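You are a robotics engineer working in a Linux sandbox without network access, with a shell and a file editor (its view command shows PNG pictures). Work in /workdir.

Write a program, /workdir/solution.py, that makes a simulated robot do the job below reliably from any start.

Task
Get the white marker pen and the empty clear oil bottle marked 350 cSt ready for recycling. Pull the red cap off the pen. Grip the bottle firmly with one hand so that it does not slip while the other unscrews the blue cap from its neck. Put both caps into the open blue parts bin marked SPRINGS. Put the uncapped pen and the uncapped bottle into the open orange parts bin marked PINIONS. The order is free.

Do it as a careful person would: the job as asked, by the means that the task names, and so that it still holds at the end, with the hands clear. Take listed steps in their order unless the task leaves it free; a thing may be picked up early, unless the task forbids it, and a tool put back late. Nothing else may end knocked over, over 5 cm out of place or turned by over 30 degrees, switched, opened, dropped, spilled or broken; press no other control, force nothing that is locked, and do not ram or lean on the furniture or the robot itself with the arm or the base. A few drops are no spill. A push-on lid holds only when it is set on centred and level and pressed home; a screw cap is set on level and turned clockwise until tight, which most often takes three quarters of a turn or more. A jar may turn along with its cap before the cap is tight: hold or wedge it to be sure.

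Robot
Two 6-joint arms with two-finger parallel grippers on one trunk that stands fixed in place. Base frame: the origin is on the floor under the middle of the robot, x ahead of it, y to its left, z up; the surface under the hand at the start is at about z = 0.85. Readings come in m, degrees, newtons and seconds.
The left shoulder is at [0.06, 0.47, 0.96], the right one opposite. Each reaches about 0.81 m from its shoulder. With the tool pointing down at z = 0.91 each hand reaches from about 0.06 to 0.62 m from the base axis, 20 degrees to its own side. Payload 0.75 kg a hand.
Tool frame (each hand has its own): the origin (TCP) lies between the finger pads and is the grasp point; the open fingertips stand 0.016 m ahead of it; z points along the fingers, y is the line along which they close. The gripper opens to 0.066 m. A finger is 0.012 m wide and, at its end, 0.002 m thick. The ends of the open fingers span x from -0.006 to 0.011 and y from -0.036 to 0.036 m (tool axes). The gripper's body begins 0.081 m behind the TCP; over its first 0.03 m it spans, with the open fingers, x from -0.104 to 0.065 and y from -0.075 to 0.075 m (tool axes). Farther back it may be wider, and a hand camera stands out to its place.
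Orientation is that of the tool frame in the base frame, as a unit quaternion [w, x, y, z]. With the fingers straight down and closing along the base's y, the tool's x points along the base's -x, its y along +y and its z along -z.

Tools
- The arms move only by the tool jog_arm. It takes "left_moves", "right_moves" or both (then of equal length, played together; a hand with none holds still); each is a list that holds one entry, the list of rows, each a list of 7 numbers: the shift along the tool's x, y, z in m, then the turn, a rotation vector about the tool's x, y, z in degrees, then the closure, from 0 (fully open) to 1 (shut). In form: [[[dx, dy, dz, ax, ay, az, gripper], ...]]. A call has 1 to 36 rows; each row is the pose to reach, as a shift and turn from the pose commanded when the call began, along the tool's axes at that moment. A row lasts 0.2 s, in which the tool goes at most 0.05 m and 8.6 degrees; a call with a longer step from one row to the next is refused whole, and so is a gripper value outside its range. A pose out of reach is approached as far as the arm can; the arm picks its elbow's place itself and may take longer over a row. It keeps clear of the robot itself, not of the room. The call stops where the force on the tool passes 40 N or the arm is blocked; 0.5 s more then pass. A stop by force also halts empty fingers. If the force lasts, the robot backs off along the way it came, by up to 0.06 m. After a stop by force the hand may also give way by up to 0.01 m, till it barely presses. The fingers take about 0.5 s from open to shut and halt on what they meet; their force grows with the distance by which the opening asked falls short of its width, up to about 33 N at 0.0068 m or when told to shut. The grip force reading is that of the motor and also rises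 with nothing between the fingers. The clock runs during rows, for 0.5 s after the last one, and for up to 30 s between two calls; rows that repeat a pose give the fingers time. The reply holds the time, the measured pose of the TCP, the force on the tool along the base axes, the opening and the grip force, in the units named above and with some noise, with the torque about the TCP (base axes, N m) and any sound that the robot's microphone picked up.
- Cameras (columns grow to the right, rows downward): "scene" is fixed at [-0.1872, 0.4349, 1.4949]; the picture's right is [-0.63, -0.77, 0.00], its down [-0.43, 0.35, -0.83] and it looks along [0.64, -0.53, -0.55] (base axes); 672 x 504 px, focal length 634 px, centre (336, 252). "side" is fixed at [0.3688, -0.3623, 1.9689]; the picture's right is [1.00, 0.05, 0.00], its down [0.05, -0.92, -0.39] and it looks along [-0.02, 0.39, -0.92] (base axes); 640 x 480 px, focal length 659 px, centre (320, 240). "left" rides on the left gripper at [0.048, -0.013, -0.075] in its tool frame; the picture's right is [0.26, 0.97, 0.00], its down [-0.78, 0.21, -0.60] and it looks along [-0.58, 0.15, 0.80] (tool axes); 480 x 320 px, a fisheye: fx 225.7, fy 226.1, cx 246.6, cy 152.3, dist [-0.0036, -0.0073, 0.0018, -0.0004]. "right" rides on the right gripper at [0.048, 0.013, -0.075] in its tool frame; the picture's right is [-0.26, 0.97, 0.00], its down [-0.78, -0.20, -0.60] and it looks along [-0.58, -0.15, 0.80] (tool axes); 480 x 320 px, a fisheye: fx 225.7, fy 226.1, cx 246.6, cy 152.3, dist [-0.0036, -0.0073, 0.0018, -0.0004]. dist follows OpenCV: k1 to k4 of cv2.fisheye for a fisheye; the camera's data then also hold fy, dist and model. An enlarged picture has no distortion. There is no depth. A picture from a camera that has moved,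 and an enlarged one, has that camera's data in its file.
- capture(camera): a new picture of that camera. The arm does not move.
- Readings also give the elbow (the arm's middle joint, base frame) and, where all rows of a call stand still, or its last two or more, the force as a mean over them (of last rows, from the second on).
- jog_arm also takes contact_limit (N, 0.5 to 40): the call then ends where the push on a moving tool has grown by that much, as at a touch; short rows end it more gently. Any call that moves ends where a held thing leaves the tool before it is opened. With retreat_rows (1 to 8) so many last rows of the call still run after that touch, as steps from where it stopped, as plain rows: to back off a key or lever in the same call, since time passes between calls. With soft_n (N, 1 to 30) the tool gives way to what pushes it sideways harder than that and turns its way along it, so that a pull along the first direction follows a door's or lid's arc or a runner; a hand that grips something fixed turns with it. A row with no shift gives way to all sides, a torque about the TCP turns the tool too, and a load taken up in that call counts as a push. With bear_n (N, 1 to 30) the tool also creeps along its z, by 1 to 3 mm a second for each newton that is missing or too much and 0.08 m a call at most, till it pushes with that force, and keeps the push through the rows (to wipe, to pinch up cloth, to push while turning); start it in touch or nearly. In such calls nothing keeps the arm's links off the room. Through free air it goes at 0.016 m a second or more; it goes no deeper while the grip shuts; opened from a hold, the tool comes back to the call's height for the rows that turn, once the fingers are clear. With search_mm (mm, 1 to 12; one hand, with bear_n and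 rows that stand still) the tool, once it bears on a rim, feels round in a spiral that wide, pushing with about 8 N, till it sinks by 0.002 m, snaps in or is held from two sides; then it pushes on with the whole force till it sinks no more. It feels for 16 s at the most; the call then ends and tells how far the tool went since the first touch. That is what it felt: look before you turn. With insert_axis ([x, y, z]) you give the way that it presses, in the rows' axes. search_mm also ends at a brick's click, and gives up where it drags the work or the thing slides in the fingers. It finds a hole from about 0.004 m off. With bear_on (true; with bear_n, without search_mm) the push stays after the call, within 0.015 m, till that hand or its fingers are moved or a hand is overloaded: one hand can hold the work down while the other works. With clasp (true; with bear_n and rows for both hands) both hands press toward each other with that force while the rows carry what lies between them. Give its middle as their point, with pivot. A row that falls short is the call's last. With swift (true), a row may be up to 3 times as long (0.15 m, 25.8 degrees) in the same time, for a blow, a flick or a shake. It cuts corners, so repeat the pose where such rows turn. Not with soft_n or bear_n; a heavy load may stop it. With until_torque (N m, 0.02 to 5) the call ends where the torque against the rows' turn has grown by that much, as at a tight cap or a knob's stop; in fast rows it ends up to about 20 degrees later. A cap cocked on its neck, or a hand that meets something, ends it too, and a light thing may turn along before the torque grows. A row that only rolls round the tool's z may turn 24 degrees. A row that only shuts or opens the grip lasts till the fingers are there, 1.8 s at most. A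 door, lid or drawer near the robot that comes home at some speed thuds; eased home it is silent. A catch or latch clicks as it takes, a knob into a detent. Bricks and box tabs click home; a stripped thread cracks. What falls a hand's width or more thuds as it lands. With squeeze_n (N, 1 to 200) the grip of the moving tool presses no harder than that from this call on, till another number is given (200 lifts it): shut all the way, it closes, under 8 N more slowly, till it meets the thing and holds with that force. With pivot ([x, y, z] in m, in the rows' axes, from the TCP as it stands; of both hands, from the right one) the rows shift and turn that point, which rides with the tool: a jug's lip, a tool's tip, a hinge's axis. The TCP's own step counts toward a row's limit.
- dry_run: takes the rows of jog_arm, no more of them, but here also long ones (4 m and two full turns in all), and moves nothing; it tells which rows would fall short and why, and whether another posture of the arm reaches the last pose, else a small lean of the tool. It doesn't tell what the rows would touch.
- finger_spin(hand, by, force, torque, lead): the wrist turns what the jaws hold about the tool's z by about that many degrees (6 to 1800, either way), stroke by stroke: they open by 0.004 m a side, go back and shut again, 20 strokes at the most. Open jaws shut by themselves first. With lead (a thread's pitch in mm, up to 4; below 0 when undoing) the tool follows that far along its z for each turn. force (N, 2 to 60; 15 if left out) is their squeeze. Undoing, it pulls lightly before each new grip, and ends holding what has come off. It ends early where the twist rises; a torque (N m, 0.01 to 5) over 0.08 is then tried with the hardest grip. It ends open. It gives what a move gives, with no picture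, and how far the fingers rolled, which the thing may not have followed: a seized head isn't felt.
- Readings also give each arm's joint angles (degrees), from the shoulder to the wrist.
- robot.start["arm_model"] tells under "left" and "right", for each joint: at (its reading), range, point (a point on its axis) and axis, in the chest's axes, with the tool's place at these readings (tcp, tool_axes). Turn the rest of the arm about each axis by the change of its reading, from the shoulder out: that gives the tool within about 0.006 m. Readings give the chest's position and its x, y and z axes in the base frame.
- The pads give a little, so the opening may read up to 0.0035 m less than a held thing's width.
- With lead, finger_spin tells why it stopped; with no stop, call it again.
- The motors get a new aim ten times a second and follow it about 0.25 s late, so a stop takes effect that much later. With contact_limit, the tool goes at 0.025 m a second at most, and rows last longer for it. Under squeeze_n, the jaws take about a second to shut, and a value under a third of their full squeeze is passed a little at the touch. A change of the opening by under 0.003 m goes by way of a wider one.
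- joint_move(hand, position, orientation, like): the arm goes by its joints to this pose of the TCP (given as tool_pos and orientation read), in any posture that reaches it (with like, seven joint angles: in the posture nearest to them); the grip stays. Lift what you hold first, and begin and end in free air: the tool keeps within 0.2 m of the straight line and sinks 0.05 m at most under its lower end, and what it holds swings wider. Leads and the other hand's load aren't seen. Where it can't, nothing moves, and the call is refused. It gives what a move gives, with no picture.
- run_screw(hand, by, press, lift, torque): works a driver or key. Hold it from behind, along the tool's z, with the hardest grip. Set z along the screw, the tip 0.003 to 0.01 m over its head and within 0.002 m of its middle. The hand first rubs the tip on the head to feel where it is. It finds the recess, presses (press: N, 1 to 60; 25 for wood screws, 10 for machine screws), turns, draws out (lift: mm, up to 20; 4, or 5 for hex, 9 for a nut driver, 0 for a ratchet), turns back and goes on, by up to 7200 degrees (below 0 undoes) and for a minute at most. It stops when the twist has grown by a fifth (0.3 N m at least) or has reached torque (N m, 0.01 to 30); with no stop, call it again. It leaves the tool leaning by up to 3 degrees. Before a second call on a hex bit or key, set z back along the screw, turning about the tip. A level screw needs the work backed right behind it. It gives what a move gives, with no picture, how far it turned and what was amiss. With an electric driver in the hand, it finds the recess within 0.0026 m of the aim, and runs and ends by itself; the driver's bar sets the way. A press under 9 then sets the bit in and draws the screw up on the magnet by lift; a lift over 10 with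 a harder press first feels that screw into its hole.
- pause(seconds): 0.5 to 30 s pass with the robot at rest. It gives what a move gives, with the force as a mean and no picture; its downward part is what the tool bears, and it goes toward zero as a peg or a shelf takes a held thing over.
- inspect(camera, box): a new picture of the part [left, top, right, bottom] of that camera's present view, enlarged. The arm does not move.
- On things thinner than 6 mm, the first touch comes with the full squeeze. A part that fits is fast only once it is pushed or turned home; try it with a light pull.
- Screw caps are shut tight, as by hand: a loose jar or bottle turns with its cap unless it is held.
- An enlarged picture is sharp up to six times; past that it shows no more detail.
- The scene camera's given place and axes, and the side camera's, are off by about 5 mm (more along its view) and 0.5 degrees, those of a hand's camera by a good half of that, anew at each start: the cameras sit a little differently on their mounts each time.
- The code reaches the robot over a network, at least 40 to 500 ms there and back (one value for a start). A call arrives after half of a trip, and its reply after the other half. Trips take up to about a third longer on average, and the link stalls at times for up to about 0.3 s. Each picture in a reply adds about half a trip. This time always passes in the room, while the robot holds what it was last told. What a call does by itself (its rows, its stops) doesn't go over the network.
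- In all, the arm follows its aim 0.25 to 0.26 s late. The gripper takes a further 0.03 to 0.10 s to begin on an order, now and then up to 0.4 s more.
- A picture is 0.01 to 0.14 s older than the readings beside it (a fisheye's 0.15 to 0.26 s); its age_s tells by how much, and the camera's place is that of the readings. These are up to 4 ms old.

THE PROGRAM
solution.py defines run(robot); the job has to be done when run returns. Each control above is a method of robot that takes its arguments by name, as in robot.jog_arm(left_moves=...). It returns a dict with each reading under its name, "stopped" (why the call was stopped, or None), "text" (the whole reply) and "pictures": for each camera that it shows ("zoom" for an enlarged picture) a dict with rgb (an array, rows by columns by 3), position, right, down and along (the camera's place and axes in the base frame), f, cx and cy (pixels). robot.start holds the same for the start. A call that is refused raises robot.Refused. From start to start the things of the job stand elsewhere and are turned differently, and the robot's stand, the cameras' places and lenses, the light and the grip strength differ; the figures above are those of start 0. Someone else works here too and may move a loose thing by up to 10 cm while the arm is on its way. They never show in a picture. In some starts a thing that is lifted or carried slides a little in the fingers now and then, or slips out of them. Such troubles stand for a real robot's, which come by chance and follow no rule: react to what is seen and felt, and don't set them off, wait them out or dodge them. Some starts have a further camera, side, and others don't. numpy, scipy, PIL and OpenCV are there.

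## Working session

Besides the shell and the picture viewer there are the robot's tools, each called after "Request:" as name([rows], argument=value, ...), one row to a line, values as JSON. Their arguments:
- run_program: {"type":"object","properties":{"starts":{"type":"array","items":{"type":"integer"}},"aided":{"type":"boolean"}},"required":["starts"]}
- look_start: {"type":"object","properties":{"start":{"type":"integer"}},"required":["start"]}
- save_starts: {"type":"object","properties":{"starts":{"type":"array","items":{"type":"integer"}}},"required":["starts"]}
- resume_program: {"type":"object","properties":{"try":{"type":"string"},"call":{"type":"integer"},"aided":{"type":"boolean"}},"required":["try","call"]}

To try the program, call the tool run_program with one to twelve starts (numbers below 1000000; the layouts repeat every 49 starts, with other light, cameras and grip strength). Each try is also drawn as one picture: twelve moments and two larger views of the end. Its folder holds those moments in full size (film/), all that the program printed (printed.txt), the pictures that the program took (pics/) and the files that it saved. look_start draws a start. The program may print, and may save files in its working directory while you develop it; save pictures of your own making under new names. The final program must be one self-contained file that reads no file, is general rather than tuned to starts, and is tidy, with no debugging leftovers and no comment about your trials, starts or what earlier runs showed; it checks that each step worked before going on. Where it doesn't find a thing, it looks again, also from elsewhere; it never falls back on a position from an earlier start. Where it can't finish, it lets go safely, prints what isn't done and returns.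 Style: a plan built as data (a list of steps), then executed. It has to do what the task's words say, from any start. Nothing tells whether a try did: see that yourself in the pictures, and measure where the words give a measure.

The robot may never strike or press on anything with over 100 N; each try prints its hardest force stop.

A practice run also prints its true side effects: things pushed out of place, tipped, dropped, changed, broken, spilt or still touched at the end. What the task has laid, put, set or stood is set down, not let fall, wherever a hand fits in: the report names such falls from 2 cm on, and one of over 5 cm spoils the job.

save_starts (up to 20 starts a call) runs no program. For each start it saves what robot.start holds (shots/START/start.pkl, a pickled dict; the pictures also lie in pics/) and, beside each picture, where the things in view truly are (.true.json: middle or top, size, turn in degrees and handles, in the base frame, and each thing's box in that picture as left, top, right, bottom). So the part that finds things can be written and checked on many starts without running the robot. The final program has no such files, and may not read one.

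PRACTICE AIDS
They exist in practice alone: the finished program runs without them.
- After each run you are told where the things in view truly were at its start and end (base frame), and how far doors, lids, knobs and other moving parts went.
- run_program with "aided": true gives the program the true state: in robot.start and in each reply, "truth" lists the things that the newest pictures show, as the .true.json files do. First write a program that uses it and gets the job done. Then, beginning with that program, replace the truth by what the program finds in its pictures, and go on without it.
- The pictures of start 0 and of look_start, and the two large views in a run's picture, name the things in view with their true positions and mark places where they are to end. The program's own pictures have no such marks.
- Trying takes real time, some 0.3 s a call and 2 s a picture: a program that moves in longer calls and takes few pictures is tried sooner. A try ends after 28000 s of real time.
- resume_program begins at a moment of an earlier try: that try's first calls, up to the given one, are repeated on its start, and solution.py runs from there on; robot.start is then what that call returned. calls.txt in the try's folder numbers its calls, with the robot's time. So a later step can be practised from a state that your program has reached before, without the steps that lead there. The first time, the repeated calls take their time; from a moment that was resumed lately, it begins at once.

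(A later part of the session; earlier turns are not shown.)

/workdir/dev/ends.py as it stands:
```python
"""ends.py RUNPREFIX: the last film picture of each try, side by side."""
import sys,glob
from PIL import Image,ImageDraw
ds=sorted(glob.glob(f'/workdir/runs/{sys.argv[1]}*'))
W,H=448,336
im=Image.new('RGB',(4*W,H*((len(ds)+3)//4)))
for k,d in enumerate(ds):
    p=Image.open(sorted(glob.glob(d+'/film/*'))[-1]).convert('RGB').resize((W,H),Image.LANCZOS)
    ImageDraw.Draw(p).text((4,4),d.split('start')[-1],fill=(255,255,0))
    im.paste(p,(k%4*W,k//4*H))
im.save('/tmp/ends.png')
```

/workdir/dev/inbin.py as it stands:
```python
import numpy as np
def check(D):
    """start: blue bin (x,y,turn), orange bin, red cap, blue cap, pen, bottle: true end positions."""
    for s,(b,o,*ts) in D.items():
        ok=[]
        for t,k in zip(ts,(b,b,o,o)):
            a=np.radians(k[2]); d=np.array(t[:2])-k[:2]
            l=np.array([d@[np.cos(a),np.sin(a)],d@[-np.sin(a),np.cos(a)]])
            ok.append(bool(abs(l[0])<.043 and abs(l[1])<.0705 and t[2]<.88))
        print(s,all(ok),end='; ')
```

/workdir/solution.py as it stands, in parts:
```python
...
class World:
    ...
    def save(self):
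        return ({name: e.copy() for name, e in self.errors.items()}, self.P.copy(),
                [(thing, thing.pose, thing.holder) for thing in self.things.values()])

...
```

View /tmp/ends.png

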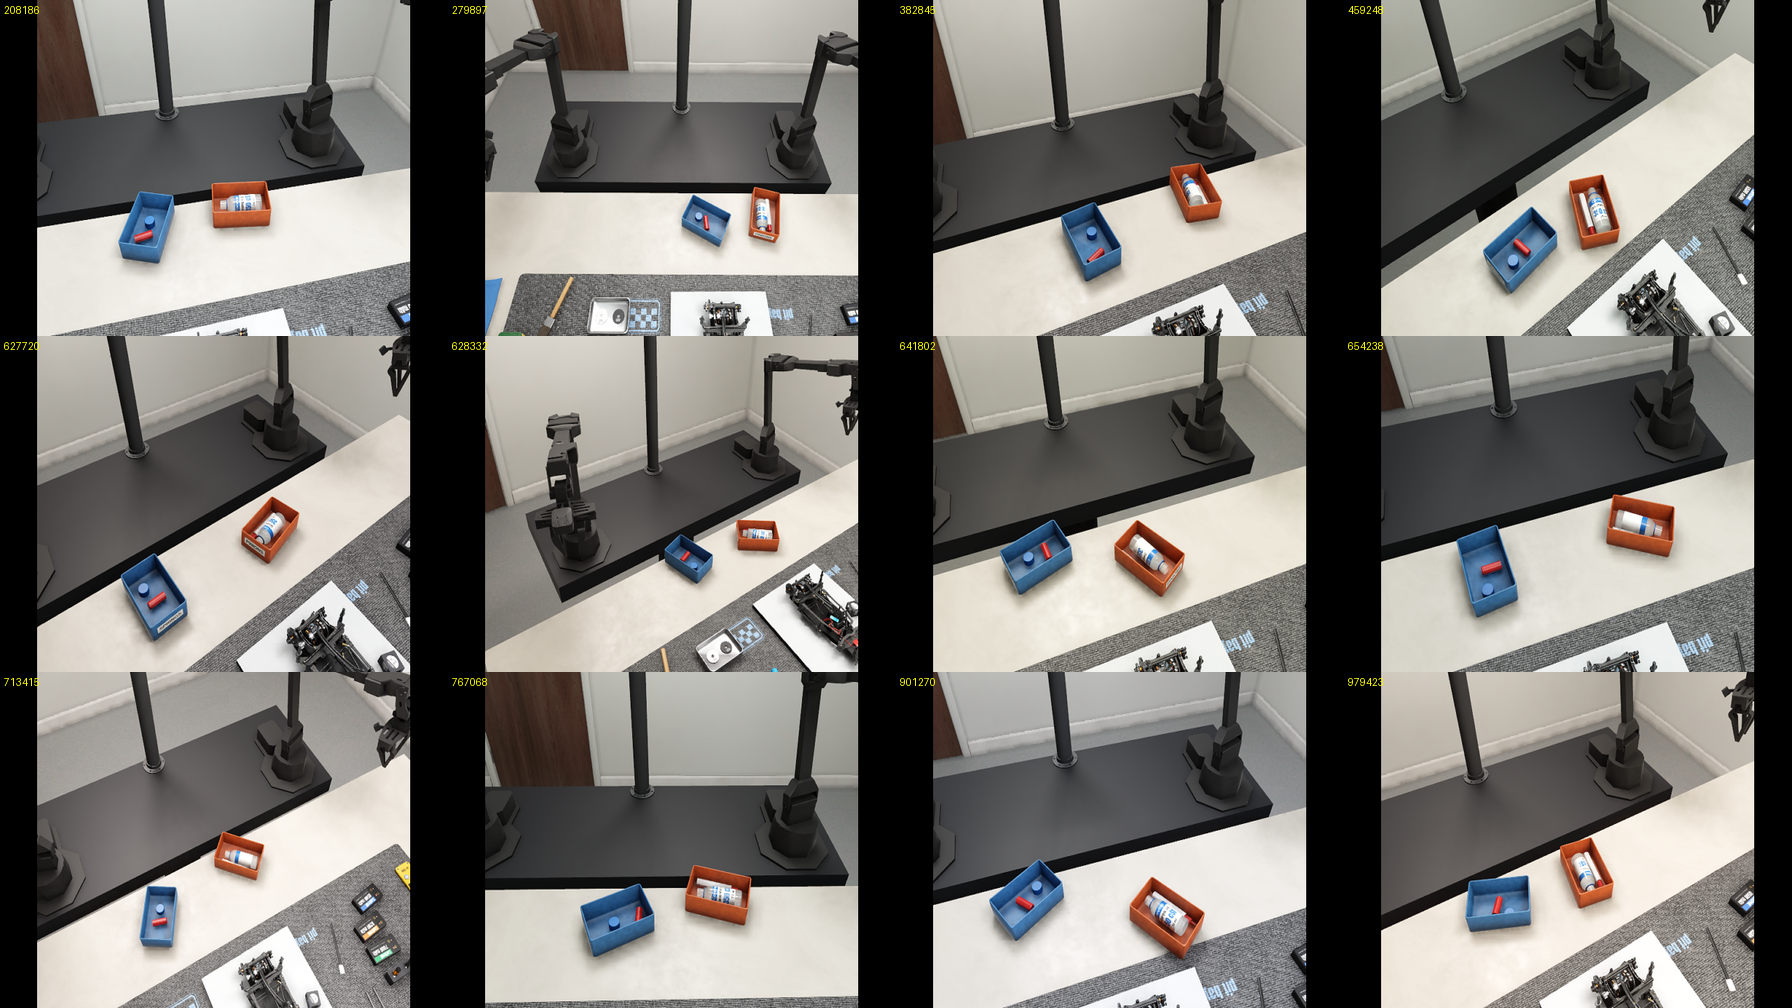

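Request:
run_program(starts=[408796,780019,270411,696012,526716,893444,21934,410359,698269,379164,88368,719370], aided=false)

```text
start 408796: the program ran to its end; ended at 221 s after 150 calls; force stops 0; side effects: none; picture: runs/033_start408796/film.png
truly, at the start (base frame, m): marker pen middle [0.46, -0.059, 0.858], turned 0.0 degrees; marker cap middle [0.46, -0.112, 0.859], turned 0.0 degrees; parts bin middle [0.334, -0.104, 0.875], turned -84.0 degrees; parts bin middle [0.347, 0.158, 0.875], turned 3.0 degrees; damper oil bottle middle [0.432, 0.284, 0.905], turned -145.0 degrees; oil bottle cap middle [0.432, 0.284, 0.955], turned -145.0 degrees; wheel hub middle [0.599, 0.004, 0.904], turned to 0.0 degrees (shut 0.0, open 360.0); rear axle middle [0.599, 0.042, 0.904], turned to 0.0 degrees (shut 0.0, open 360.0); pinion gear middle [0.621, 0.017, 0.907], turned to -0.0 degrees (shut 0.0, open 360.0)
truly, at the end (base frame, m): marker pen middle [0.38, 0.158, 0.863], turned 3.0 degrees; marker cap middle [0.348, -0.105, 0.863], turned -142.0 degrees; parts bin middle [0.334, -0.104, 0.875], turned -84.0 degrees; parts bin middle [0.348, 0.158, 0.875], turned 3.0 degrees; damper oil bottle middle [0.345, 0.153, 0.872], turned -178.0 degrees; oil bottle cap middle [0.302, -0.111, 0.862], turned -133.0 degrees; lap timer reset key middle [0.608, 0.627, 0.866], slid to -0.0 (shut 0.0, open 0.001); lap timer start key middle [0.608, 0.653, 0.866], slid to -0.0 (shut 0.0, open 0.001); pocket lap timer middle [0.62, 0.64, 0.859], turned -90.0 degrees; battery pack middle [0.6, 0.47, 0.862], turned -83.0 degrees; dusting brush middle [0.588, -0.444, 0.858], turned -20.0 degrees; microfibre cloth middle [0.623, -0.737, 0.853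], its own corners [[0.513, -0.644, 0.853], [0.528, -0.84, 0.853], [0.726, -0.826, 0.856], [0.711, -0.63, 0.853]], 100% lying open; sponge middle [0.7, -0.55, 0.869]; battery pack middle [0.668, 0.425, 0.862], turned -86.0 degrees; spur gear middle [0.61, -0.304, 0.859], turned -90.0 degrees
truly, parts that move: wheel hub turns from 0 (shut) to 360 (open) degrees: 0 at the start, 0 to 0 on the way, 0 at the end; rear axle turns from 0 (shut) to 360 (open) degrees: 0 at the start, 0 to 0 on the way, 0 at the end; pinion gear turns from 0 (shut) to 360 (open) degrees: -0 at the start, -0 to -0 on the way, -0 at the end; transmitter steering wheel turns from 0 (shut) to 35 (open) degrees: 0 at the start, 0 to 0 on the way, 0 at the end; lap timer reset key slides from 0 (shut) to 1 (open) mm: -0 at the start, -0 to -0 on the way, -0 at the end; lap timer start key slides from 0 (shut) to 1 (open) mm: -0 at the start, -0 to -0 on the way, -0 at the end; tie rod turns from -15 (shut) to 15 (open) degrees: 0 at the start, 0 to 0 on the way, 0 at the end
Done: both caps are in the blue bin, the pen and the bottle in the orange bin.

start 780019: the program ran to its end; ended at 243 s after 151 calls; force stops 0; side effects: none; picture: runs/033_start780019/film.png
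truly, at the start (base frame, m): marker pen middle [0.46, -0.059, 0.858], turned 0.0 degrees; marker cap middle [0.46, -0.112, 0.859], turned 0.0 degrees; parts bin middle [0.272, -0.154, 0.875], turned -173.0 degrees; parts bin middle [0.321, 0.093, 0.875], turned 66.0 degrees; damper oil bottle middle [0.46, 0.171, 0.905], turned -153.0 degrees; oil bottle cap middle [0.46, 0.171, 0.955], turned -153.0 degrees; rear axle middle [0.599, 0.042, 0.904], turned to 0.0 degrees (shut 0.0, open 360.0); wheel hub middle [0.599, 0.004, 0.904], turned to 0.0 degrees (shut 0.0, open 360.0); pinion gear middle [0.621, 0.017, 0.907], turned to -0.0 degrees (shut 0.0, open 360.0); plus battery plug middle [0.672, 0.085, 0.913], turned -69.0 degrees; cleaning swab middle [0.665, 0.302, 0.855], turned -22.0 degrees; battery pack middle [0.6, 0.47, 0.862], turned -83.0 degrees; plus battery lead middle [0.703, 0.078, 0.914]; minus battery lead middle [0.701, 0.069, 0.903]; spur gear middle [0.61, -0.254, 0.859], turned -90.0 degrees; model car chassis middle [0.723, 0.05, 0.918], turned -90.0 degrees
truly, at the end (base frame, m): marker pen middle [0.324, 0.11, 0.862], turned 67.0 degrees; marker cap middle [0.268, -0.172, 0.863], turned 111.0 degrees; parts bin middle [0.272, -0.154, 0.875], turned -173.0 degrees; parts bin middle [0.321, 0.094, 0.875], turned 66.0 degrees; damper oil bottle middle [0.313, 0.087, 0.872], turned 67.0 degrees; oil bottle cap middle [0.266, -0.118, 0.862], turned -35.0 degrees; lap timer reset key middle [0.608, 0.627, 0.866], slid to -0.0 (shut 0.0, open 0.001); lap timer start key middle [0.608, 0.653, 0.866], slid to -0.0 (shut 0.0, open 0.001); dusting brush middle [0.588, -0.444, 0.858], turned -20.0 degrees; battery pack middle [0.6, 0.47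, 0.862], turned -83.0 degrees; pocket lap timer middle [0.62, 0.64, 0.859], turned -90.0 degrees; microfibre cloth middle [0.623, -0.737, 0.853], its own corners [[0.513, -0.644, 0.853], [0.528, -0.841, 0.853], [0.726, -0.826, 0.856], [0.711, -0.63, 0.853]], 100% lying open; sponge middle [0.7, -0.55, 0.869]; battery pack middle [0.668, 0.425, 0.862], turned -86.0 degrees; spur gear middle [0.61, -0.304, 0.859], turned -90.0 degrees
truly, parts that move: rear axle turns from 0 (shut) to 360 (open) degrees: 0 at the start, 0 to 0 on the way, 0 at the end; wheel hub turns from 0 (shut) to 360 (open) degrees: 0 at the start, 0 to 0 on the way, 0 at the end; pinion gear turns from 0 (shut) to 360 (open) degrees: -0 at the start, -0 to -0 on the way, -0 at the end; lap timer reset key slides from 0 (shut) to 1 (open) mm: -0 at the start, -0 to -0 on the way, -0 at the end; lap timer start key slides from 0 (shut) to 1 (open) mm: -0 at the start, -0 to -0 on the way, -0 at the end; transmitter steering wheel turns from 0 (shut) to 35 (open) degrees: 0 at the start, 0 to 0 on the way, 0 at the end; tie rod turns from -15 (shut) to 15 (open) degrees: 0 at the start, 0 to 0 on the way, 0 at the end
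Done: both caps are in the blue bin, the pen and the bottle in the orange bin.

start 270411: the program ran to its end; ended at 211 s after 149 calls; force stops 0; side effects: none; picture: runs/033_start270411/film.png
truly, at the start (base frame, m): marker pen middle [0.46, -0.059, 0.858], turned 0.0 degrees; marker cap middle [0.46, -0.112, 0.859], turned 0.0 degrees; parts bin middle [0.359, -0.13, 0.875], turned -3.0 degrees; parts bin middle [0.291, 0.051, 0.875], turned 163.0 degrees; damper oil bottle middle [0.353, 0.266, 0.905], turned -143.0 degrees; oil bottle cap middle [0.353, 0.266, 0.955], turned -143.0 degrees; wheel hub middle [0.599, 0.004, 0.904], turned to 0.0 degrees (shut 0.0, open 360.0); rear axle middle [0.599, 0.042, 0.904], turned to 0.0 degrees (shut 0.0, open 360.0); pinion gear middle [0.621, 0.017, 0.907], turned to -0.0 degrees (shut 0.0, open 360.0); battery pack middle [0.6, 0.47, 0.862], turned -83.0 degrees; plus battery plug middle [0.672, 0.085, 0.913], turned -69.0 degrees; cleaning swab middle [0.665, 0.302, 0.855], turned -22.0 degrees
truly, at the end (base frame, m): marker pen middle [0.253, 0.057, 0.862], turned 163.0 degrees; marker cap middle [0.356, -0.137, 0.862], turned 99.0 degrees; parts bin middle [0.359, -0.13, 0.875], turned -3.0 degrees; parts bin middle [0.289, 0.051, 0.875], turned 163.0 degrees; damper oil bottle middle [0.288, 0.049, 0.873], turned -17.0 degrees; oil bottle cap middle [0.352, -0.103, 0.862], turned -48.0 degrees; battery pack middle [0.6, 0.47, 0.862], turned -83.0 degrees; pocket lap timer middle [0.62, 0.64, 0.859], turned -90.0 degrees; dusting brush middle [0.588, -0.444, 0.858], turned -20.0 degrees; microfibre cloth middle [0.623, -0.737, 0.853], its own corners [[0.513, -0.644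, 0.853], [0.528, -0.841, 0.853], [0.726, -0.826, 0.856], [0.711, -0.63, 0.853]], 100% lying open; spur gear middle [0.61, -0.304, 0.859], turned -90.0 degrees
truly, parts that move: wheel hub turns from 0 (shut) to 360 (open) degrees: 0 at the start, 0 to 0 on the way, 0 at the end; rear axle turns from 0 (shut) to 360 (open) degrees: 0 at the start, 0 to 0 on the way, 0 at the end; pinion gear turns from 0 (shut) to 360 (open) degrees: -0 at the start, -0 to -0 on the way, -0 at the end; transmitter steering wheel turns from 0 (shut) to 35 (open) degrees: 0 at the start, 0 to 0 on the way, 0 at the end; stub axle turns from 0 (shut) to 360 (open) degrees: -0 at the start, -0 to -0 on the way, -0 at the end; tie rod turns from -15 (shut) to 15 (open) degrees: 0 at the start, 0 to 0 on the way, 0 at the end
Done: both caps are in the blue bin, the pen and the bottle in the orange bin.

start 696012: the program ran to its end; ended at 232 s after 155 calls; force stops 0; side effects: none; picture: runs/033_start696012/film.png
truly, at the start (base frame, m): marker pen middle [0.46, -0.059, 0.858], turned 0.0 degrees; marker cap middle [0.46, -0.112, 0.859], turned 0.0 degrees; parts bin middle [0.358, -0.124, 0.875], turned -88.0 degrees; parts bin middle [0.36, 0.202, 0.875], turned -115.0 degrees; damper oil bottle middle [0.482, 0.102, 0.905], turned -93.0 degrees; oil bottle cap middle [0.481, 0.103, 0.956], turned -93.0 degrees; rear axle middle [0.599, 0.042, 0.904], turned to 0.0 degrees (shut 0.0, open 360.0); wheel hub middle [0.599, 0.004, 0.904], turned to 0.0 degrees (shut 0.0, open 360.0); pinion gear middle [0.621, 0.017, 0.907], turned to -0.0 degrees (shut 0.0, open 360.0); spur gear middle [0.61, -0.254, 0.859], turned -90.0 degrees
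truly, at the end (base frame, m): marker pen middle [0.374, 0.231, 0.862], turned -117.0 degrees; marker cap middle [0.376, -0.118, 0.863], turned 1.0 degrees; parts bin middle [0.353, -0.123, 0.875], turned -88.0 degrees; parts bin middle [0.36, 0.2, 0.875], turned -115.0 degrees; damper oil bottle middle [0.358, 0.202, 0.873], turned 62.0 degrees; oil bottle cap middle [0.337, -0.118, 0.862], turned -5.0 degrees; lap timer reset key middle [0.608, 0.627, 0.866], slid to -0.0 (shut 0.0, open 0.001); lap timer start key middle [0.608, 0.653, 0.866], slid to -0.0 (shut 0.0, open 0.001); battery pack middle [0.6, 0.47, 0.862], turned -83.0 degrees; pocket lap timer middle [0.62, 0.64, 0.859], turned -90.0 degrees; dusting brush middle [0.588, -0.444, 0.858], turned -20.0 degrees; microfibre cloth middle [0.623, -0.737, 0.853], its own corners [[0.513, -0.644, 0.853], [0.528, -0.841, 0.853], [0.726, -0.826, 0.856], [0.711, -0.63, 0.853]], 100% lying open; battery pack middle [0.668, 0.425, 0.862], turned -86.0 degrees; spur gear middle [0.61, -0.304, 0.859], turned -90.0 degrees
truly, parts that move: rear axle turns from 0 (shut) to 360 (open) degrees: 0 at the start, 0 to 0 on the way, 0 at the end; wheel hub turns from 0 (shut) to 360 (open) degrees: 0 at the start, 0 to 0 on the way, 0 at the end; pinion gear turns from 0 (shut) to 360 (open) degrees: -0 at the start, -0 to -0 on the way, -0 at the end; lap timer reset key slides from 0 (shut) to 1 (open) mm: -0 at the start, -0 to -0 on the way, -0 at the end; lap timer start key slides from 0 (shut) to 1 (open) mm: -0 at the start, -0 to -0 on the way, -0 at the end; transmitter power switch slides from 0 (shut) to 10 (open) mm: 0 at the start, 0 to 0 on the way, 0 at the end; tie rod turns from -15 (shut) to 15 (open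) degrees: 0 at the start, 0 to 0 on the way, 0 at the end
Done: both caps are in the blue bin, the pen and the bottle in the orange bin.

start 526716: the program ran to its end; ended at 257 s after 162 calls; force stops 0; side effects: none; picture: runs/033_start526716/film.png
truly, at the start (base frame, m): marker pen middle [0.46, -0.159, 0.858], turned 0.0 degrees; marker cap middle [0.46, -0.212, 0.859], turned 0.0 degrees; parts bin middle [0.324, -0.189, 0.875], turned -161.0 degrees; parts bin middle [0.351, -0.009, 0.875], turned -89.0 degrees; damper oil bottle middle [0.416, 0.124, 0.905], turned -170.0 degrees; oil bottle cap middle [0.416, 0.124, 0.955], turned -170.0 degrees; wheel hub middle [0.599, -0.096, 0.904], turned to 0.0 degrees (shut 0.0, open 360.0); rear axle middle [0.599, -0.058, 0.904], turned to 0.0 degrees (shut 0.0, open 360.0); spur gear middle [0.61, -0.354, 0.859], turned -90.0 degrees
truly, at the end (base frame, m): marker pen middle [0.356, -0.042, 0.862], turned 88.0 degrees; marker cap middle [0.33, -0.187, 0.863], turned -70.0 degrees; parts bin middle [0.324, -0.189, 0.875], turned -161.0 degrees; parts bin middle [0.352, -0.009, 0.875], turned -88.0 degrees; damper oil bottle middle [0.356, -0.014, 0.872], turned 92.0 degrees; oil bottle cap middle [0.342, -0.215, 0.862], turned 5.0 degrees; dusting brush middle [0.588, -0.544, 0.858], turned -20.0 degrees; pocket lap timer middle [0.62, 0.54, 0.859], turned -90.0 degrees; spur gear middle [0.61, -0.404, 0.859], turned -90.0 degrees; battery pack middle [0.6, 0.37, 0.862], turned -83.0 degrees; parts tray middle [0.61, -0.38, 0.863], turned -90.0 degrees; sponge middle [0.7, -0.65, 0.869]; spur gear middle [0.61, -0.354, 0.859], turned -90.0 degrees; transmitter steering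 wheel middle [0.767, 0.48, 1.005], turned to 0.0 degrees (shut 0.0, open 35.0); microfibre cloth middle [0.623, -0.837, 0.853], its own corners [[0.513, -0.744, 0.853], [0.528, -0.941, 0.853], [0.725, -0.926, 0.856], [0.711, -0.73, 0.853]], 100% lying open; hex driver middle [0.765, -0.584, 0.938], turned -90.0 degrees
truly, parts that move: wheel hub turns from 0 (shut) to 360 (open) degrees: 0 at the start, 0 to 0 on the way, 0 at the end; rear axle turns from 0 (shut) to 360 (open) degrees: 0 at the start, 0 to 0 on the way, 0 at the end; transmitter steering wheel turns from 0 (shut) to 35 (open) degrees: 0 at the start, 0 to 0 on the way, 0 at the end; pinion gear turns from 0 (shut) to 360 (open) degrees: -0 at the start, -0 to -0 on the way, -0 at the end
Done: both caps are in the blue bin, the pen and the bottle in the orange bin.

start 893444: the program ran to its end; ended at 236 s after 151 calls; force stops 0; side effects: none; picture: runs/033_start893444/film.png
truly, at the start (base frame, m): marker pen middle [0.46, -0.109, 0.858], turned 0.0 degrees; marker cap middle [0.46, -0.162, 0.859], turned 0.0 degrees; parts bin middle [0.287, -0.2, 0.875], turned -170.0 degrees; parts bin middle [0.335, 0.085, 0.875], turned -23.0 degrees; damper oil bottle middle [0.37, 0.22, 0.905], turned 130.0 degrees; oil bottle cap middle [0.37, 0.22, 0.955], turned 130.0 degrees; wheel hub middle [0.599, -0.046, 0.904], turned to 0.0 degrees (shut 0.0, open 360.0); rear axle middle [0.599, -0.008, 0.904], turned to 0.0 degrees (shut 0.0, open 360.0); pinion gear middle [0.621, -0.033, 0.907], turned to -0.0 degrees (shut 0.0, open 360.0)
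truly, at the end (base frame, m): marker pen middle [0.364, 0.068, 0.862], turned 154.0 degrees; marker cap middle [0.286, -0.235, 0.863], turned 115.0 degrees; parts bin middle [0.287, -0.2, 0.875], turned -170.0 degrees; parts bin middle [0.334, 0.085, 0.875], turned -23.0 degrees; damper oil bottle middle [0.335, 0.085, 0.873], turned 156.0 degrees; oil bottle cap middle [0.287, -0.19, 0.862], turned -90.0 degrees; lap timer reset key middle [0.608, 0.577, 0.866], slid to -0.0 (shut 0.0, open 0.001); lap timer start key middle [0.608, 0.603, 0.866], slid to -0.0 (shut 0.0, open 0.001); dusting brush middle [0.588, -0.494, 0.858], turned -20.0 degrees; pocket lap timer middle [0.62, 0.59, 0.859], turned -90.0 degrees; battery pack middle [0.6, 0.42, 0.862], turned -83.0 degrees; microfibre cloth middle [0.623, -0.787, 0.853], its own corners [[0.513, -0.694, 0.853], [0.528, -0.891, 0.853], [0.725, -0.876, 0.856], [0.711, -0.68, 0.853]], 100% lying open; spur gear middle [0.61, -0.354, 0.859], turned -90.0 degrees; parts tray middle [0.61, -0.33, 0.863], turned -90.0 degrees; battery pack middle [0.668, 0.375, 0.862], turned -86.0 degrees; spur gear middle [0.61, -0.304, 0.859], turned -90.0 degrees
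truly, parts that move: wheel hub turns from 0 (shut) to 360 (open) degrees: 0 at the start, 0 to 0 on the way, 0 at the end; rear axle turns from 0 (shut) to 360 (open) degrees: 0 at the start, 0 to 0 on the way, 0 at the end; pinion gear turns from 0 (shut) to 360 (open) degrees: -0 at the start, -0 to -0 on the way, -0 at the end; lap timer reset key slides from 0 (shut) to 1 (open) mm: -0 at the start, -0 to -0 on the way, -0 at the end; lap timer start key slides from 0 (shut) to 1 (open) mm: -0 at the start, -0 to -0 on the way, -0 at the end
Done: both caps are in the blue bin, the pen and the bottle in the orange bin.

start 21934: the program ran to its end; ended at 203 s after 152 calls; force stops 0; side effects: none; picture: runs/033_start21934/film.png
truly, at the start (base frame, m): marker pen middle [0.51, -0.059, 0.858], turned 0.0 degrees; marker cap middle [0.51, -0.112, 0.859], turned 0.0 degrees; parts bin middle [0.37, -0.098, 0.875], turned -88.0 degrees; parts bin middle [0.393, 0.093, 0.875], turned -91.0 degrees; damper oil bottle middle [0.511, 0.282, 0.905], turned -175.0 degrees; oil bottle cap middle [0.511, 0.282, 0.955], turned -175.0 degrees; rear axle middle [0.649, 0.042, 0.904], turned to 0.0 degrees (shut 0.0, open 360.0); wheel hub middle [0.649, 0.004, 0.904], turned to 0.0 degrees (shut 0.0, open 360.0); pinion gear middle [0.671, 0.017, 0.907], turned to -0.0 degrees (shut 0.0, open 360.0); cleaning swab middle [0.715, 0.302, 0.855], turned -22.0 degrees; battery pack middle [0.65, 0.47, 0.862], turned -83.0 degrees
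truly, at the end (base frame, m): marker pen middle [0.391, 0.118, 0.863], turned 92.0 degrees; marker cap middle [0.397, -0.095, 0.863], turned -161.0 degrees; parts bin middle [0.375, -0.1, 0.875], turned -88.0 degrees; parts bin middle [0.392, 0.094, 0.875], turned -91.0 degrees; damper oil bottle middle [0.395, 0.09, 0.872], turned -88.0 degrees; oil bottle cap middle [0.355, -0.105, 0.862], turned 173.0 degrees; lap timer reset key middle [0.658, 0.627, 0.866], slid to -0.0 (shut 0.0, open 0.001); battery pack middle [0.65, 0.47, 0.862], turned -83.0 degrees; dusting brush middle [0.638, -0.444, 0.858], turned -20.0 degrees; pocket lap timer middle [0.67, 0.64, 0.859], turned -90.0 degrees; microfibre cloth middle [0.673, -0.737, 0.853], its own corners [[0.563, -0.644, 0.853], [0.578, -0.841, 0.853], [0.776, -0.827, 0.856], [0.761, -0.63, 0.853]], 100% lying open; sponge middle [0.75, -0.55, 0.869]
truly, parts that move: rear axle turns from 0 (shut) to 360 (open) degrees: 0 at the start, 0 to 0 on the way, 0 at the end; wheel hub turns from 0 (shut) to 360 (open) degrees: 0 at the start, 0 to 0 on the way, 0 at the end; pinion gear turns from 0 (shut) to 360 (open) degrees: -0 at the start, -0 to -0 on the way, -0 at the end; lap timer reset key slides from 0 (shut) to 1 (open) mm: -0 at the start, -0 to -0 on the way, -0 at the end
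Done: both caps are in the blue bin, the pen and the bottle in the orange bin.

start 410359: the program ran to its end; ended at 220 s after 155 calls; force stops 0; side effects: none; picture: runs/033_start410359/film.png
truly, at the start (base frame, m): marker pen middle [0.51, -0.059, 0.858], turned 0.0 degrees; marker cap middle [0.51, -0.112, 0.859], turned 0.0 degrees; parts bin middle [0.36, -0.073, 0.875], turned -159.0 degrees; parts bin middle [0.384, 0.272, 0.875], turned -172.0 degrees; damper oil bottle middle [0.473, 0.089, 0.905], turned -116.0 degrees; oil bottle cap middle [0.473, 0.089, 0.955], turned -116.0 degrees; wheel hub middle [0.649, 0.004, 0.904], turned to 0.0 degrees (shut 0.0, open 360.0); rear axle middle [0.649, 0.042, 0.904], turned to 0.0 degrees (shut 0.0, open 360.0); pinion gear middle [0.671, 0.017, 0.907], turned to -0.0 degrees (shut 0.0, open 360.0)
truly, at the end (base frame, m): marker pen middle [0.346, 0.271, 0.862], turned -172.0 degrees; marker cap middle [0.355, -0.073, 0.863], turned 117.0 degrees; parts bin middle [0.36, -0.073, 0.875], turned -159.0 degrees; parts bin middle [0.382, 0.272, 0.875], turned -172.0 degrees; damper oil bottle middle [0.381, 0.28, 0.873], turned 10.0 degrees; oil bottle cap middle [0.383, -0.1, 0.862], turned -80.0 degrees; lap timer reset key middle [0.658, 0.627, 0.866], slid to -0.0 (shut 0.0, open 0.001); battery pack middle [0.65, 0.47, 0.862], turned -83.0 degrees; pocket lap timer middle [0.67, 0.64, 0.859], turned -90.0 degrees; dusting brush middle [0.638, -0.444, 0.858], turned -20.0 degrees; microfibre cloth middle [0.673, -0.737, 0.853], its own corners [[0.563, -0.644, 0.853], [0.578, -0.841, 0.853], [0.776, -0.827, 0.856], [0.761, -0.63, 0.853]], 100% lying open; battery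 pack middle [0.718, 0.425, 0.862], turned -86.0 degrees
truly, parts that move: wheel hub turns from 0 (shut) to 360 (open) degrees: 0 at the start, 0 to 0 on the way, 0 at the end; rear axle turns from 0 (shut) to 360 (open) degrees: 0 at the start, 0 to 0 on the way, 0 at the end; pinion gear turns from 0 (shut) to 360 (open) degrees: -0 at the start, -0 to -0 on the way, -0 at the end; lap timer reset key slides from 0 (shut) to 1 (open) mm: -0 at the start, -0 to -0 on the way, -0 at the end; transmitter steering wheel turns from 0 (shut) to 35 (open) degrees: 0 at the start, 0 to 0 on the way, 0 at the end
Done: both caps are in the blue bin, the pen and the bottle in the orange bin.

start 698269: the program ran to its end; ended at 209 s after 150 calls; force stops 0; side effects: none; picture: runs/033_start698269/film.png
truly, at the start (base frame, m): marker pen middle [0.46, -0.109, 0.858], turned 0.0 degrees; marker cap middle [0.46, -0.162, 0.859], turned 0.0 degrees; parts bin middle [0.367, -0.176, 0.875], turned 178.0 degrees; parts bin middle [0.302, 0.06, 0.875], turned 58.0 degrees; damper oil bottle middle [0.414, 0.262, 0.905], turned -73.0 degrees; oil bottle cap middle [0.414, 0.262, 0.955], turned -73.0 degrees; wheel hub middle [0.599, -0.046, 0.904], turned to 0.0 degrees (shut 0.0, open 360.0); rear axle middle [0.599, -0.008, 0.904], turned to 0.0 degrees (shut 0.0, open 360.0); pinion gear middle [0.621, -0.033, 0.907], turned to -0.0 degrees (shut 0.0, open 360.0); cleaning swab middle [0.665, 0.252, 0.855], turned -22.0 degrees; battery pack middle [0.6, 0.42, 0.862], turned -83.0 degrees; plus battery lead middle [0.703, 0.028, 0.914]
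truly, at the end (base frame, m): marker pen middle [0.313, 0.076, 0.863], turned 60.0 degrees; marker cap middle [0.38, -0.154, 0.862], turned -94.0 degrees; parts bin middle [0.368, -0.175, 0.875], turned 178.0 degrees; parts bin middle [0.302, 0.06, 0.875], turned 58.0 degrees; damper oil bottle middle [0.303, 0.052, 0.873], turned 61.0 degrees; oil bottle cap middle [0.368, -0.195, 0.862], turned -34.0 degrees; lap timer reset key middle [0.608, 0.577, 0.866], slid to -0.0 (shut 0.0, open 0.001); lap timer start key middle [0.608, 0.603, 0.866], slid to -0.0 (shut 0.0, open 0.001); dusting brush middle [0.588, -0.494, 0.858], turned -20.0 degrees; pocket lap timer middle [0.62, 0.59, 0.859], turned -90.0 degrees; battery pack middle [0.6, 0.42, 0.862], turned -83.0 degrees; microfibre cloth middle [0.623, -0.787, 0.853], its own corners [[0.513, -0.694, 0.853], [0.528, -0.891, 0.853], [0.725, -0.876, 0.856], [0.711, -0.68, 0.853]], 100% lying open; spur gear middle [0.61, -0.354, 0.859], turned -90.0 degrees; parts tray middle [0.61, -0.33, 0.863], turned -90.0 degrees; spur gear middle [0.61, -0.304, 0.859], turned -90.0 degrees; battery pack middle [0.668, 0.375, 0.862], turned -86.0 degrees
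truly, parts that move: wheel hub turns from 0 (shut) to 360 (open) degrees: 0 at the start, 0 to 0 on the way, 0 at the end; rear axle turns from 0 (shut) to 360 (open) degrees: 0 at the start, 0 to 0 on the way, 0 at the end; pinion gear turns from 0 (shut) to 360 (open) degrees: -0 at the start, -0 to -0 on the way, -0 at the end; lap timer reset key slides from 0 (shut) to 1 (open) mm: -0 at the start, -0 to -0 on the way, -0 at the end; lap timer start key slides from 0 (shut) to 1 (open) mm: -0 at the start, -0 to -0 on the way, -0 at the end; tie rod turns from -15 (shut) to 15 (open) degrees: 0 at the start, 0 to 0 on the way, 0 at the end; tie rod turns from -15 (shut) to 15 (open) degrees: 0 at the start, 0 to 0 on the way, 0 at the end; tie rod turns from -15 (shut) to 15 (open) degrees: -0 at the start, -0 to -0 on the way, -0 at the end
Done: both caps are in the blue bin, the pen and the bottle in the orange bin.

start 379164: the program ran to its end; ended at 270 s after 155 calls; force stops 0; side effects: none; picture: runs/033_start379164/film.png
truly, at the start (base frame, m): marker pen middle [0.46, -0.059, 0.858], turned 0.0 degrees; marker cap middle [0.46, -0.112, 0.859], turned 0.0 degrees; parts bin middle [0.339, -0.152, 0.875], turned 79.0 degrees; parts bin middle [0.32, 0.192, 0.875], turned 87.0 degrees; damper oil bottle middle [0.447, 0.108, 0.905], turned -47.0 degrees; oil bottle cap middle [0.447, 0.108, 0.955], turned -47.0 degrees; rear axle middle [0.599, 0.042, 0.904], turned to 0.0 degrees (shut 0.0, open 360.0); wheel hub middle [0.599, 0.004, 0.904], turned to 0.0 degrees (shut 0.0, open 360.0); pinion gear middle [0.621, 0.017, 0.907], turned to -0.0 degrees (shut 0.0, open 360.0); plus battery plug middle [0.672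, 0.085, 0.913], turned -69.0 degrees; spur gear middle [0.61, -0.254, 0.859], turned -90.0 degrees; plus battery lead middle [0.703, 0.078, 0.914]; minus battery lead middle [0.701, 0.069, 0.903]; parts tray middle [0.61, -0.28, 0.863], turned -90.0 degrees; car stand middle [0.69, 0.056, 0.877], turned -90.0 degrees; model car chassis middle [0.723, 0.05, 0.918], turned -90.0 degrees
truly, at the end (base frame, m): marker pen middle [0.317, 0.226, 0.863], turned 88.0 degrees; marker cap middle [0.343, -0.147, 0.863], turned -19.0 degrees; parts bin middle [0.339, -0.152, 0.875], turned 79.0 degrees; parts bin middle [0.32, 0.194, 0.875], turned 87.0 degrees; damper oil bottle middle [0.312, 0.185, 0.873], turned 88.0 degrees; oil bottle cap middle [0.384, -0.156, 0.862], turned 164.0 degrees; battery pack middle [0.6, 0.47, 0.862], turned -83.0 degrees; dusting brush middle [0.588, -0.444, 0.858], turned -20.0 degrees; microfibre cloth middle [0.623, -0.737, 0.853], its own corners [[0.513, -0.644, 0.853], [0.528, -0.841, 0.853], [0.726, -0.826, 0.856], [0.711, -0.63, 0.853]], 100% lying open; sponge middle [0.7, -0.55, 0.869]; battery pack middle [0.668, 0.425, 0.862], turned -86.0 degrees; spur gear middle [0.61, -0.304, 0.859], turned -90.0 degrees
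truly, parts that move: rear axle turns from 0 (shut) to 360 (open) degrees: 0 at the start, 0 to 0 on the way, 0 at the end; wheel hub turns from 0 (shut) to 360 (open) degrees: 0 at the start, 0 to 0 on the way, 0 at the end; pinion gear turns from 0 (shut) to 360 (open) degrees: -0 at the start, -0 to -0 on the way, -0 at the end; transmitter steering wheel turns from 0 (shut) to 35 (open) degrees: 0 at the start, 0 to 0 on the way, 0 at the end; transmitter power switch slides from 0 (shut) to 10 (open) mm: 0 at the start, 0 to 0 on the way, 0 at the end
Done: both caps are in the blue bin, the pen and the bottle in the orange bin.

start 88368: the program ran to its end; ended at 211 s after 156 calls; force stops 0; side effects: none; picture: runs/033_start88368/film.png
truly, at the start (base frame, m): marker pen middle [0.46, -0.109, 0.858], turned 0.0 degrees; marker cap middle [0.46, -0.162, 0.859], turned 0.0 degrees; parts bin middle [0.304, -0.107, 0.875], turned -147.0 degrees; parts bin middle [0.361, 0.188, 0.875], turned 164.0 degrees; damper oil bottle middle [0.479, 0.246, 0.905], turned 90.0 degrees; oil bottle cap middle [0.479, 0.246, 0.955], turned 90.0 degrees; battery pack middle [0.6, 0.42, 0.862], turned -83.0 degrees; wheel hub middle [0.599, -0.046, 0.904], turned to 0.0 degrees (shut 0.0, open 360.0); rear axle middle [0.599, -0.008, 0.904], turned to 0.0 degrees (shut 0.0, open 360.0); cleaning swab middle [0.665, 0.252, 0.855], turned -22.0 degrees; pinion gear middle [0.621, -0.033, 0.907], turned to -0.0 degrees (shut 0.0, open 360.0); battery pack middle [0.668, 0.375, 0.862], turned -86.0 degrees; plus battery plug middle [0.672, 0.035, 0.913], turned -69.0 degrees; plus battery lead middle [0.703, 0.028, 0.914]; battery pack middle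 [0.735, 0.37, 0.862], turned -93.0 degrees; minus battery lead middle [0.701, 0.019, 0.903]
truly, at the end (base frame, m): marker pen middle [0.392, 0.184, 0.862], turned -16.0 degrees; marker cap middle [0.293, -0.087, 0.863], turned 114.0 degrees; parts bin middle [0.304, -0.107, 0.875], turned -147.0 degrees; parts bin middle [0.357, 0.19, 0.875], turned 164.0 degrees; damper oil bottle middle [0.353, 0.184, 0.872], turned 163.0 degrees; oil bottle cap middle [0.315, -0.117, 0.862], turned -156.0 degrees; lap timer reset key middle [0.608, 0.577, 0.866], slid to -0.0 (shut 0.0, open 0.001); lap timer start key middle [0.608, 0.603, 0.866], slid to -0.0 (shut 0.0, open 0.001); dusting brush middle [0.588, -0.494, 0.858], turned -20.0 degrees; pocket lap timer middle [0.62, 0.59, 0.859], turned -90.0 degrees; battery pack middle [0.6, 0.42, 0.862], turned -83.0 degrees; sponge middle [0.7, -0.6, 0.869]; spur gear middle [0.61, -0.354, 0.859], turned -90.0 degrees; microfibre cloth middle [0.623, -0.787, 0.853], its own corners [[0.513, -0.694, 0.853], [0.528, -0.891, 0.853], [0.725, -0.876, 0.856], [0.711, -0.68, 0.853]], 100% lying open; parts tray middle [0.61, -0.33, 0.863], turned -90.0 degrees; spur gear middle [0.61, -0.304, 0.859], turned -90.0 degrees
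truly, parts that move: wheel hub turns from 0 (shut) to 360 (open) degrees: 0 at the start, 0 to 0 on the way, 0 at the end; rear axle turns from 0 (shut) to 360 (open) degrees: 0 at the start, 0 to 0 on the way, 0 at the end; pinion gear turns from 0 (shut) to 360 (open) degrees: -0 at the start, -0 to -0 on the way, -0 at the end; lap timer reset key slides from 0 (shut) to 1 (open) mm: -0 at the start, -0 to -0 on the way, -0 at the end; lap timer start key slides from 0 (shut) to 1 (open) mm: -0 at the start, -0 to -0 on the way, -0 at the end; transmitter steering wheel turns from 0 (shut) to 35 (open) degrees: 0 at the start, 0 to 0 on the way, 0 at the end
Done: both caps are in the blue bin, the pen and the bottle in the orange bin.

start 719370: the program ran to its end; ended at 234 s after 157 calls; force stops 0; side effects: none; picture: runs/033_start719370/film.png
truly, at the start (base frame, m): marker pen middle [0.46, -0.009, 0.858], turned 0.0 degrees; marker cap middle [0.46, -0.062, 0.859], turned 0.0 degrees; parts bin middle [0.342, -0.003, 0.875], turned 71.0 degrees; parts bin middle [0.305, 0.192, 0.875], turned 17.0 degrees; damper oil bottle middle [0.454, 0.301, 0.905], turned -93.0 degrees; oil bottle cap middle [0.454, 0.301, 0.955], turned -93.0 degrees; battery pack middle [0.6, 0.52, 0.862], turned -83.0 degrees; battery pack middle [0.668, 0.475, 0.862], turned -86.0 degrees; cleaning swab middle [0.665, 0.352, 0.855], turned -22.0 degrees; battery pack middle [0.735, 0.47, 0.862], turned -93.0 degrees; pocket lap timer middle [0.62, 0.69, 0.859], turned -90.0 degrees; transmitter steering wheel middle [0.767, 0.63, 1.005], turned to 0.0 degrees (shut 0.0, open 35.0); rear axle middle [0.599, 0.092, 0.904], turned to 0.0 degrees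 (shut 0.0, open 360.0); transmitter power switch middle [0.805, 0.588, 1.043], slid to 0.0 (shut 0.0, open 0.01); dusting brush middle [0.588, -0.394, 0.858], turned -20.0 degrees; oil damper middle [0.8, 0.446, 0.884], turned -90.0 degrees
truly, at the end (base frame, m): marker pen middle [0.337, 0.203, 0.862], turned -162.0 degrees; marker cap middle [0.32, -0.008, 0.863], turned -176.0 degrees; parts bin middle [0.342, -0.005, 0.875], turned 71.0 degrees; parts bin middle [0.304, 0.192, 0.875], turned 17.0 degrees; damper oil bottle middle [0.301, 0.189, 0.873], turned 17.0 degrees; oil bottle cap middle [0.362, -0.007, 0.862], turned 113.0 degrees; battery pack middle [0.6, 0.52, 0.862], turned -83.0 degrees; lap timer reset key middle [0.608, 0.677, 0.866], slid to -0.0 (shut 0.0, open 0.001); pocket lap timer middle [0.62, 0.69, 0.859], turned -90.0 degrees; microfibre cloth middle [0.623, -0.687, 0.853], its own corners [[0.513, -0.594, 0.853], [0.528, -0.79, 0.853], [0.726, -0.776, 0.856], [0.711, -0.58, 0.853]], 100% lying open; dusting brush middle [0.588, -0.394, 0.858], turned -20.0 degrees; battery pack middle [0.668, 0.475, 0.862], turned -86.0 degrees; transmitter steering wheel middle [0.767, 0.63, 1.005], turned to 0.0 degrees (shut 0.0, open 35.0); sponge middle [0.7, -0.5, 0.869]; transmitter power switch middle [0.805, 0.588, 1.043], slid to 0.0 (shut 0.0, open 0.01)
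truly, parts that move: transmitter steering wheel turns from 0 (shut) to 35 (open) degrees: 0 at the start, 0 to 0 on the way, 0 at the end; rear axle turns from 0 (shut) to 360 (open) degrees: 0 at the start, 0 to 0 on the way, 0 at the end; transmitter power switch slides from 0 (shut) to 10 (open) mm: 0 at the start, 0 to 0 on the way, 0 at the end; wheel hub turns from 0 (shut) to 360 (open) degrees: 0 at the start, 0 to 0 on the way, 0 at the end; lap timer reset key slides from 0 (shut) to 1 (open) mm: -0 at the start, -0 to -0 on the way, -0 at the end; tie rod turns from -15 (shut) to 15 (open) degrees: 0 at the start, 0 to 0 on the way, 0 at the end; pinion gear turns from 0 (shut) to 360 (open) degrees: -0 at the start, -0 to -0 on the way, -0 at the end
Done: both caps are in the blue bin, the pen and the bottle in the orange bin.
```

```bash
cd /workdir && python3 dev/ends.py 033 && python3 - <<'E'
import sys; sys.path.insert(0,'/workdir/dev')
from inbin import check
check({408796:((.334,-.104,-84),(.348,.158,3),(.348,-.105,.863),(.302,-.111,.862),(.38,.158,.863),(.345,.153,.872)),
780019:((.272,-.154,-173),(.321,.094,66),(.268,-.172,.863),(.266,-.118,.862),(.324,.11,.862),(.313,.087,.872)),
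270411:((.359,-.13,-3),(.289,.051,163),(.356,-.137,.862),(.352,-.103,.862),(.253,.057,.862),(.288,.049,.873)),
696012:((.353,-.123,-88),(.36,.2,-115),(.376,-.118,.863),(.337,-.118,.862),(.374,.231,.862),(.358,.202,.873)),
526716:((.324,-.189,-161),(.352,-.009,-88),(.33,-.187,.863),(.342,-.215,.862),(.356,-.042,.862),(.356,-.014,.872)),
893444:((.287,-.2,-170),(.334,.085,-23),(.286,-.235,.863),(.287,-.19,.862),(.364,.068,.862),(.335,.085,.873)),
21934:((.375,-.1,-88),(.392,.094,-91),(.397,-.095,.863),(.355,-.105,.862),(.391,.118,.863),(.395,.09,.872)),
410359:((.36,-.073,-159),(.382,.272,-172),(.355,-.073,.863),(.383,-.1,.862),(.346,.271,.862),(.381,.28,.873)),
698269:((.368,-.175,178),(.302,.06,58),(.38,-.154,.862),(.368,-.195,.862),(.313,.076,.863),(.303,.052,.873)),
379164:((.339,-.152,79),(.32,.194,87),(.343,-.147,.863),(.384,-.156,.862),(.317,.226,.863),(.312,.185,.873)),
88368:((.304,-.107,-147),(.357,.19,164),(.293,-.087,.863),(.315,-.117,.862),(.392,.184,.862),(.353,.184,.872)),
719370:((.342,-.005,71),(.304,.192,17),(.32,-.008,.863),(.362,-.007,.862),(.337,.203,.862),(.301,.189,.873))})
E
python3 -c "
from PIL import Image
im=Image.open('/tmp/ends.png'); im.resize((1344,756),Image.LANCZOS).save('/tmp/ends.png')"; cmp solution.py /tmp/final_030.py && echo same
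```

```text
408796 True; 780019 True; 270411 True; 696012 True; 526716 True; 893444 True; 21934 True; 410359 True; 698269 True; 379164 True; 88368 True; 719370 True; same
```

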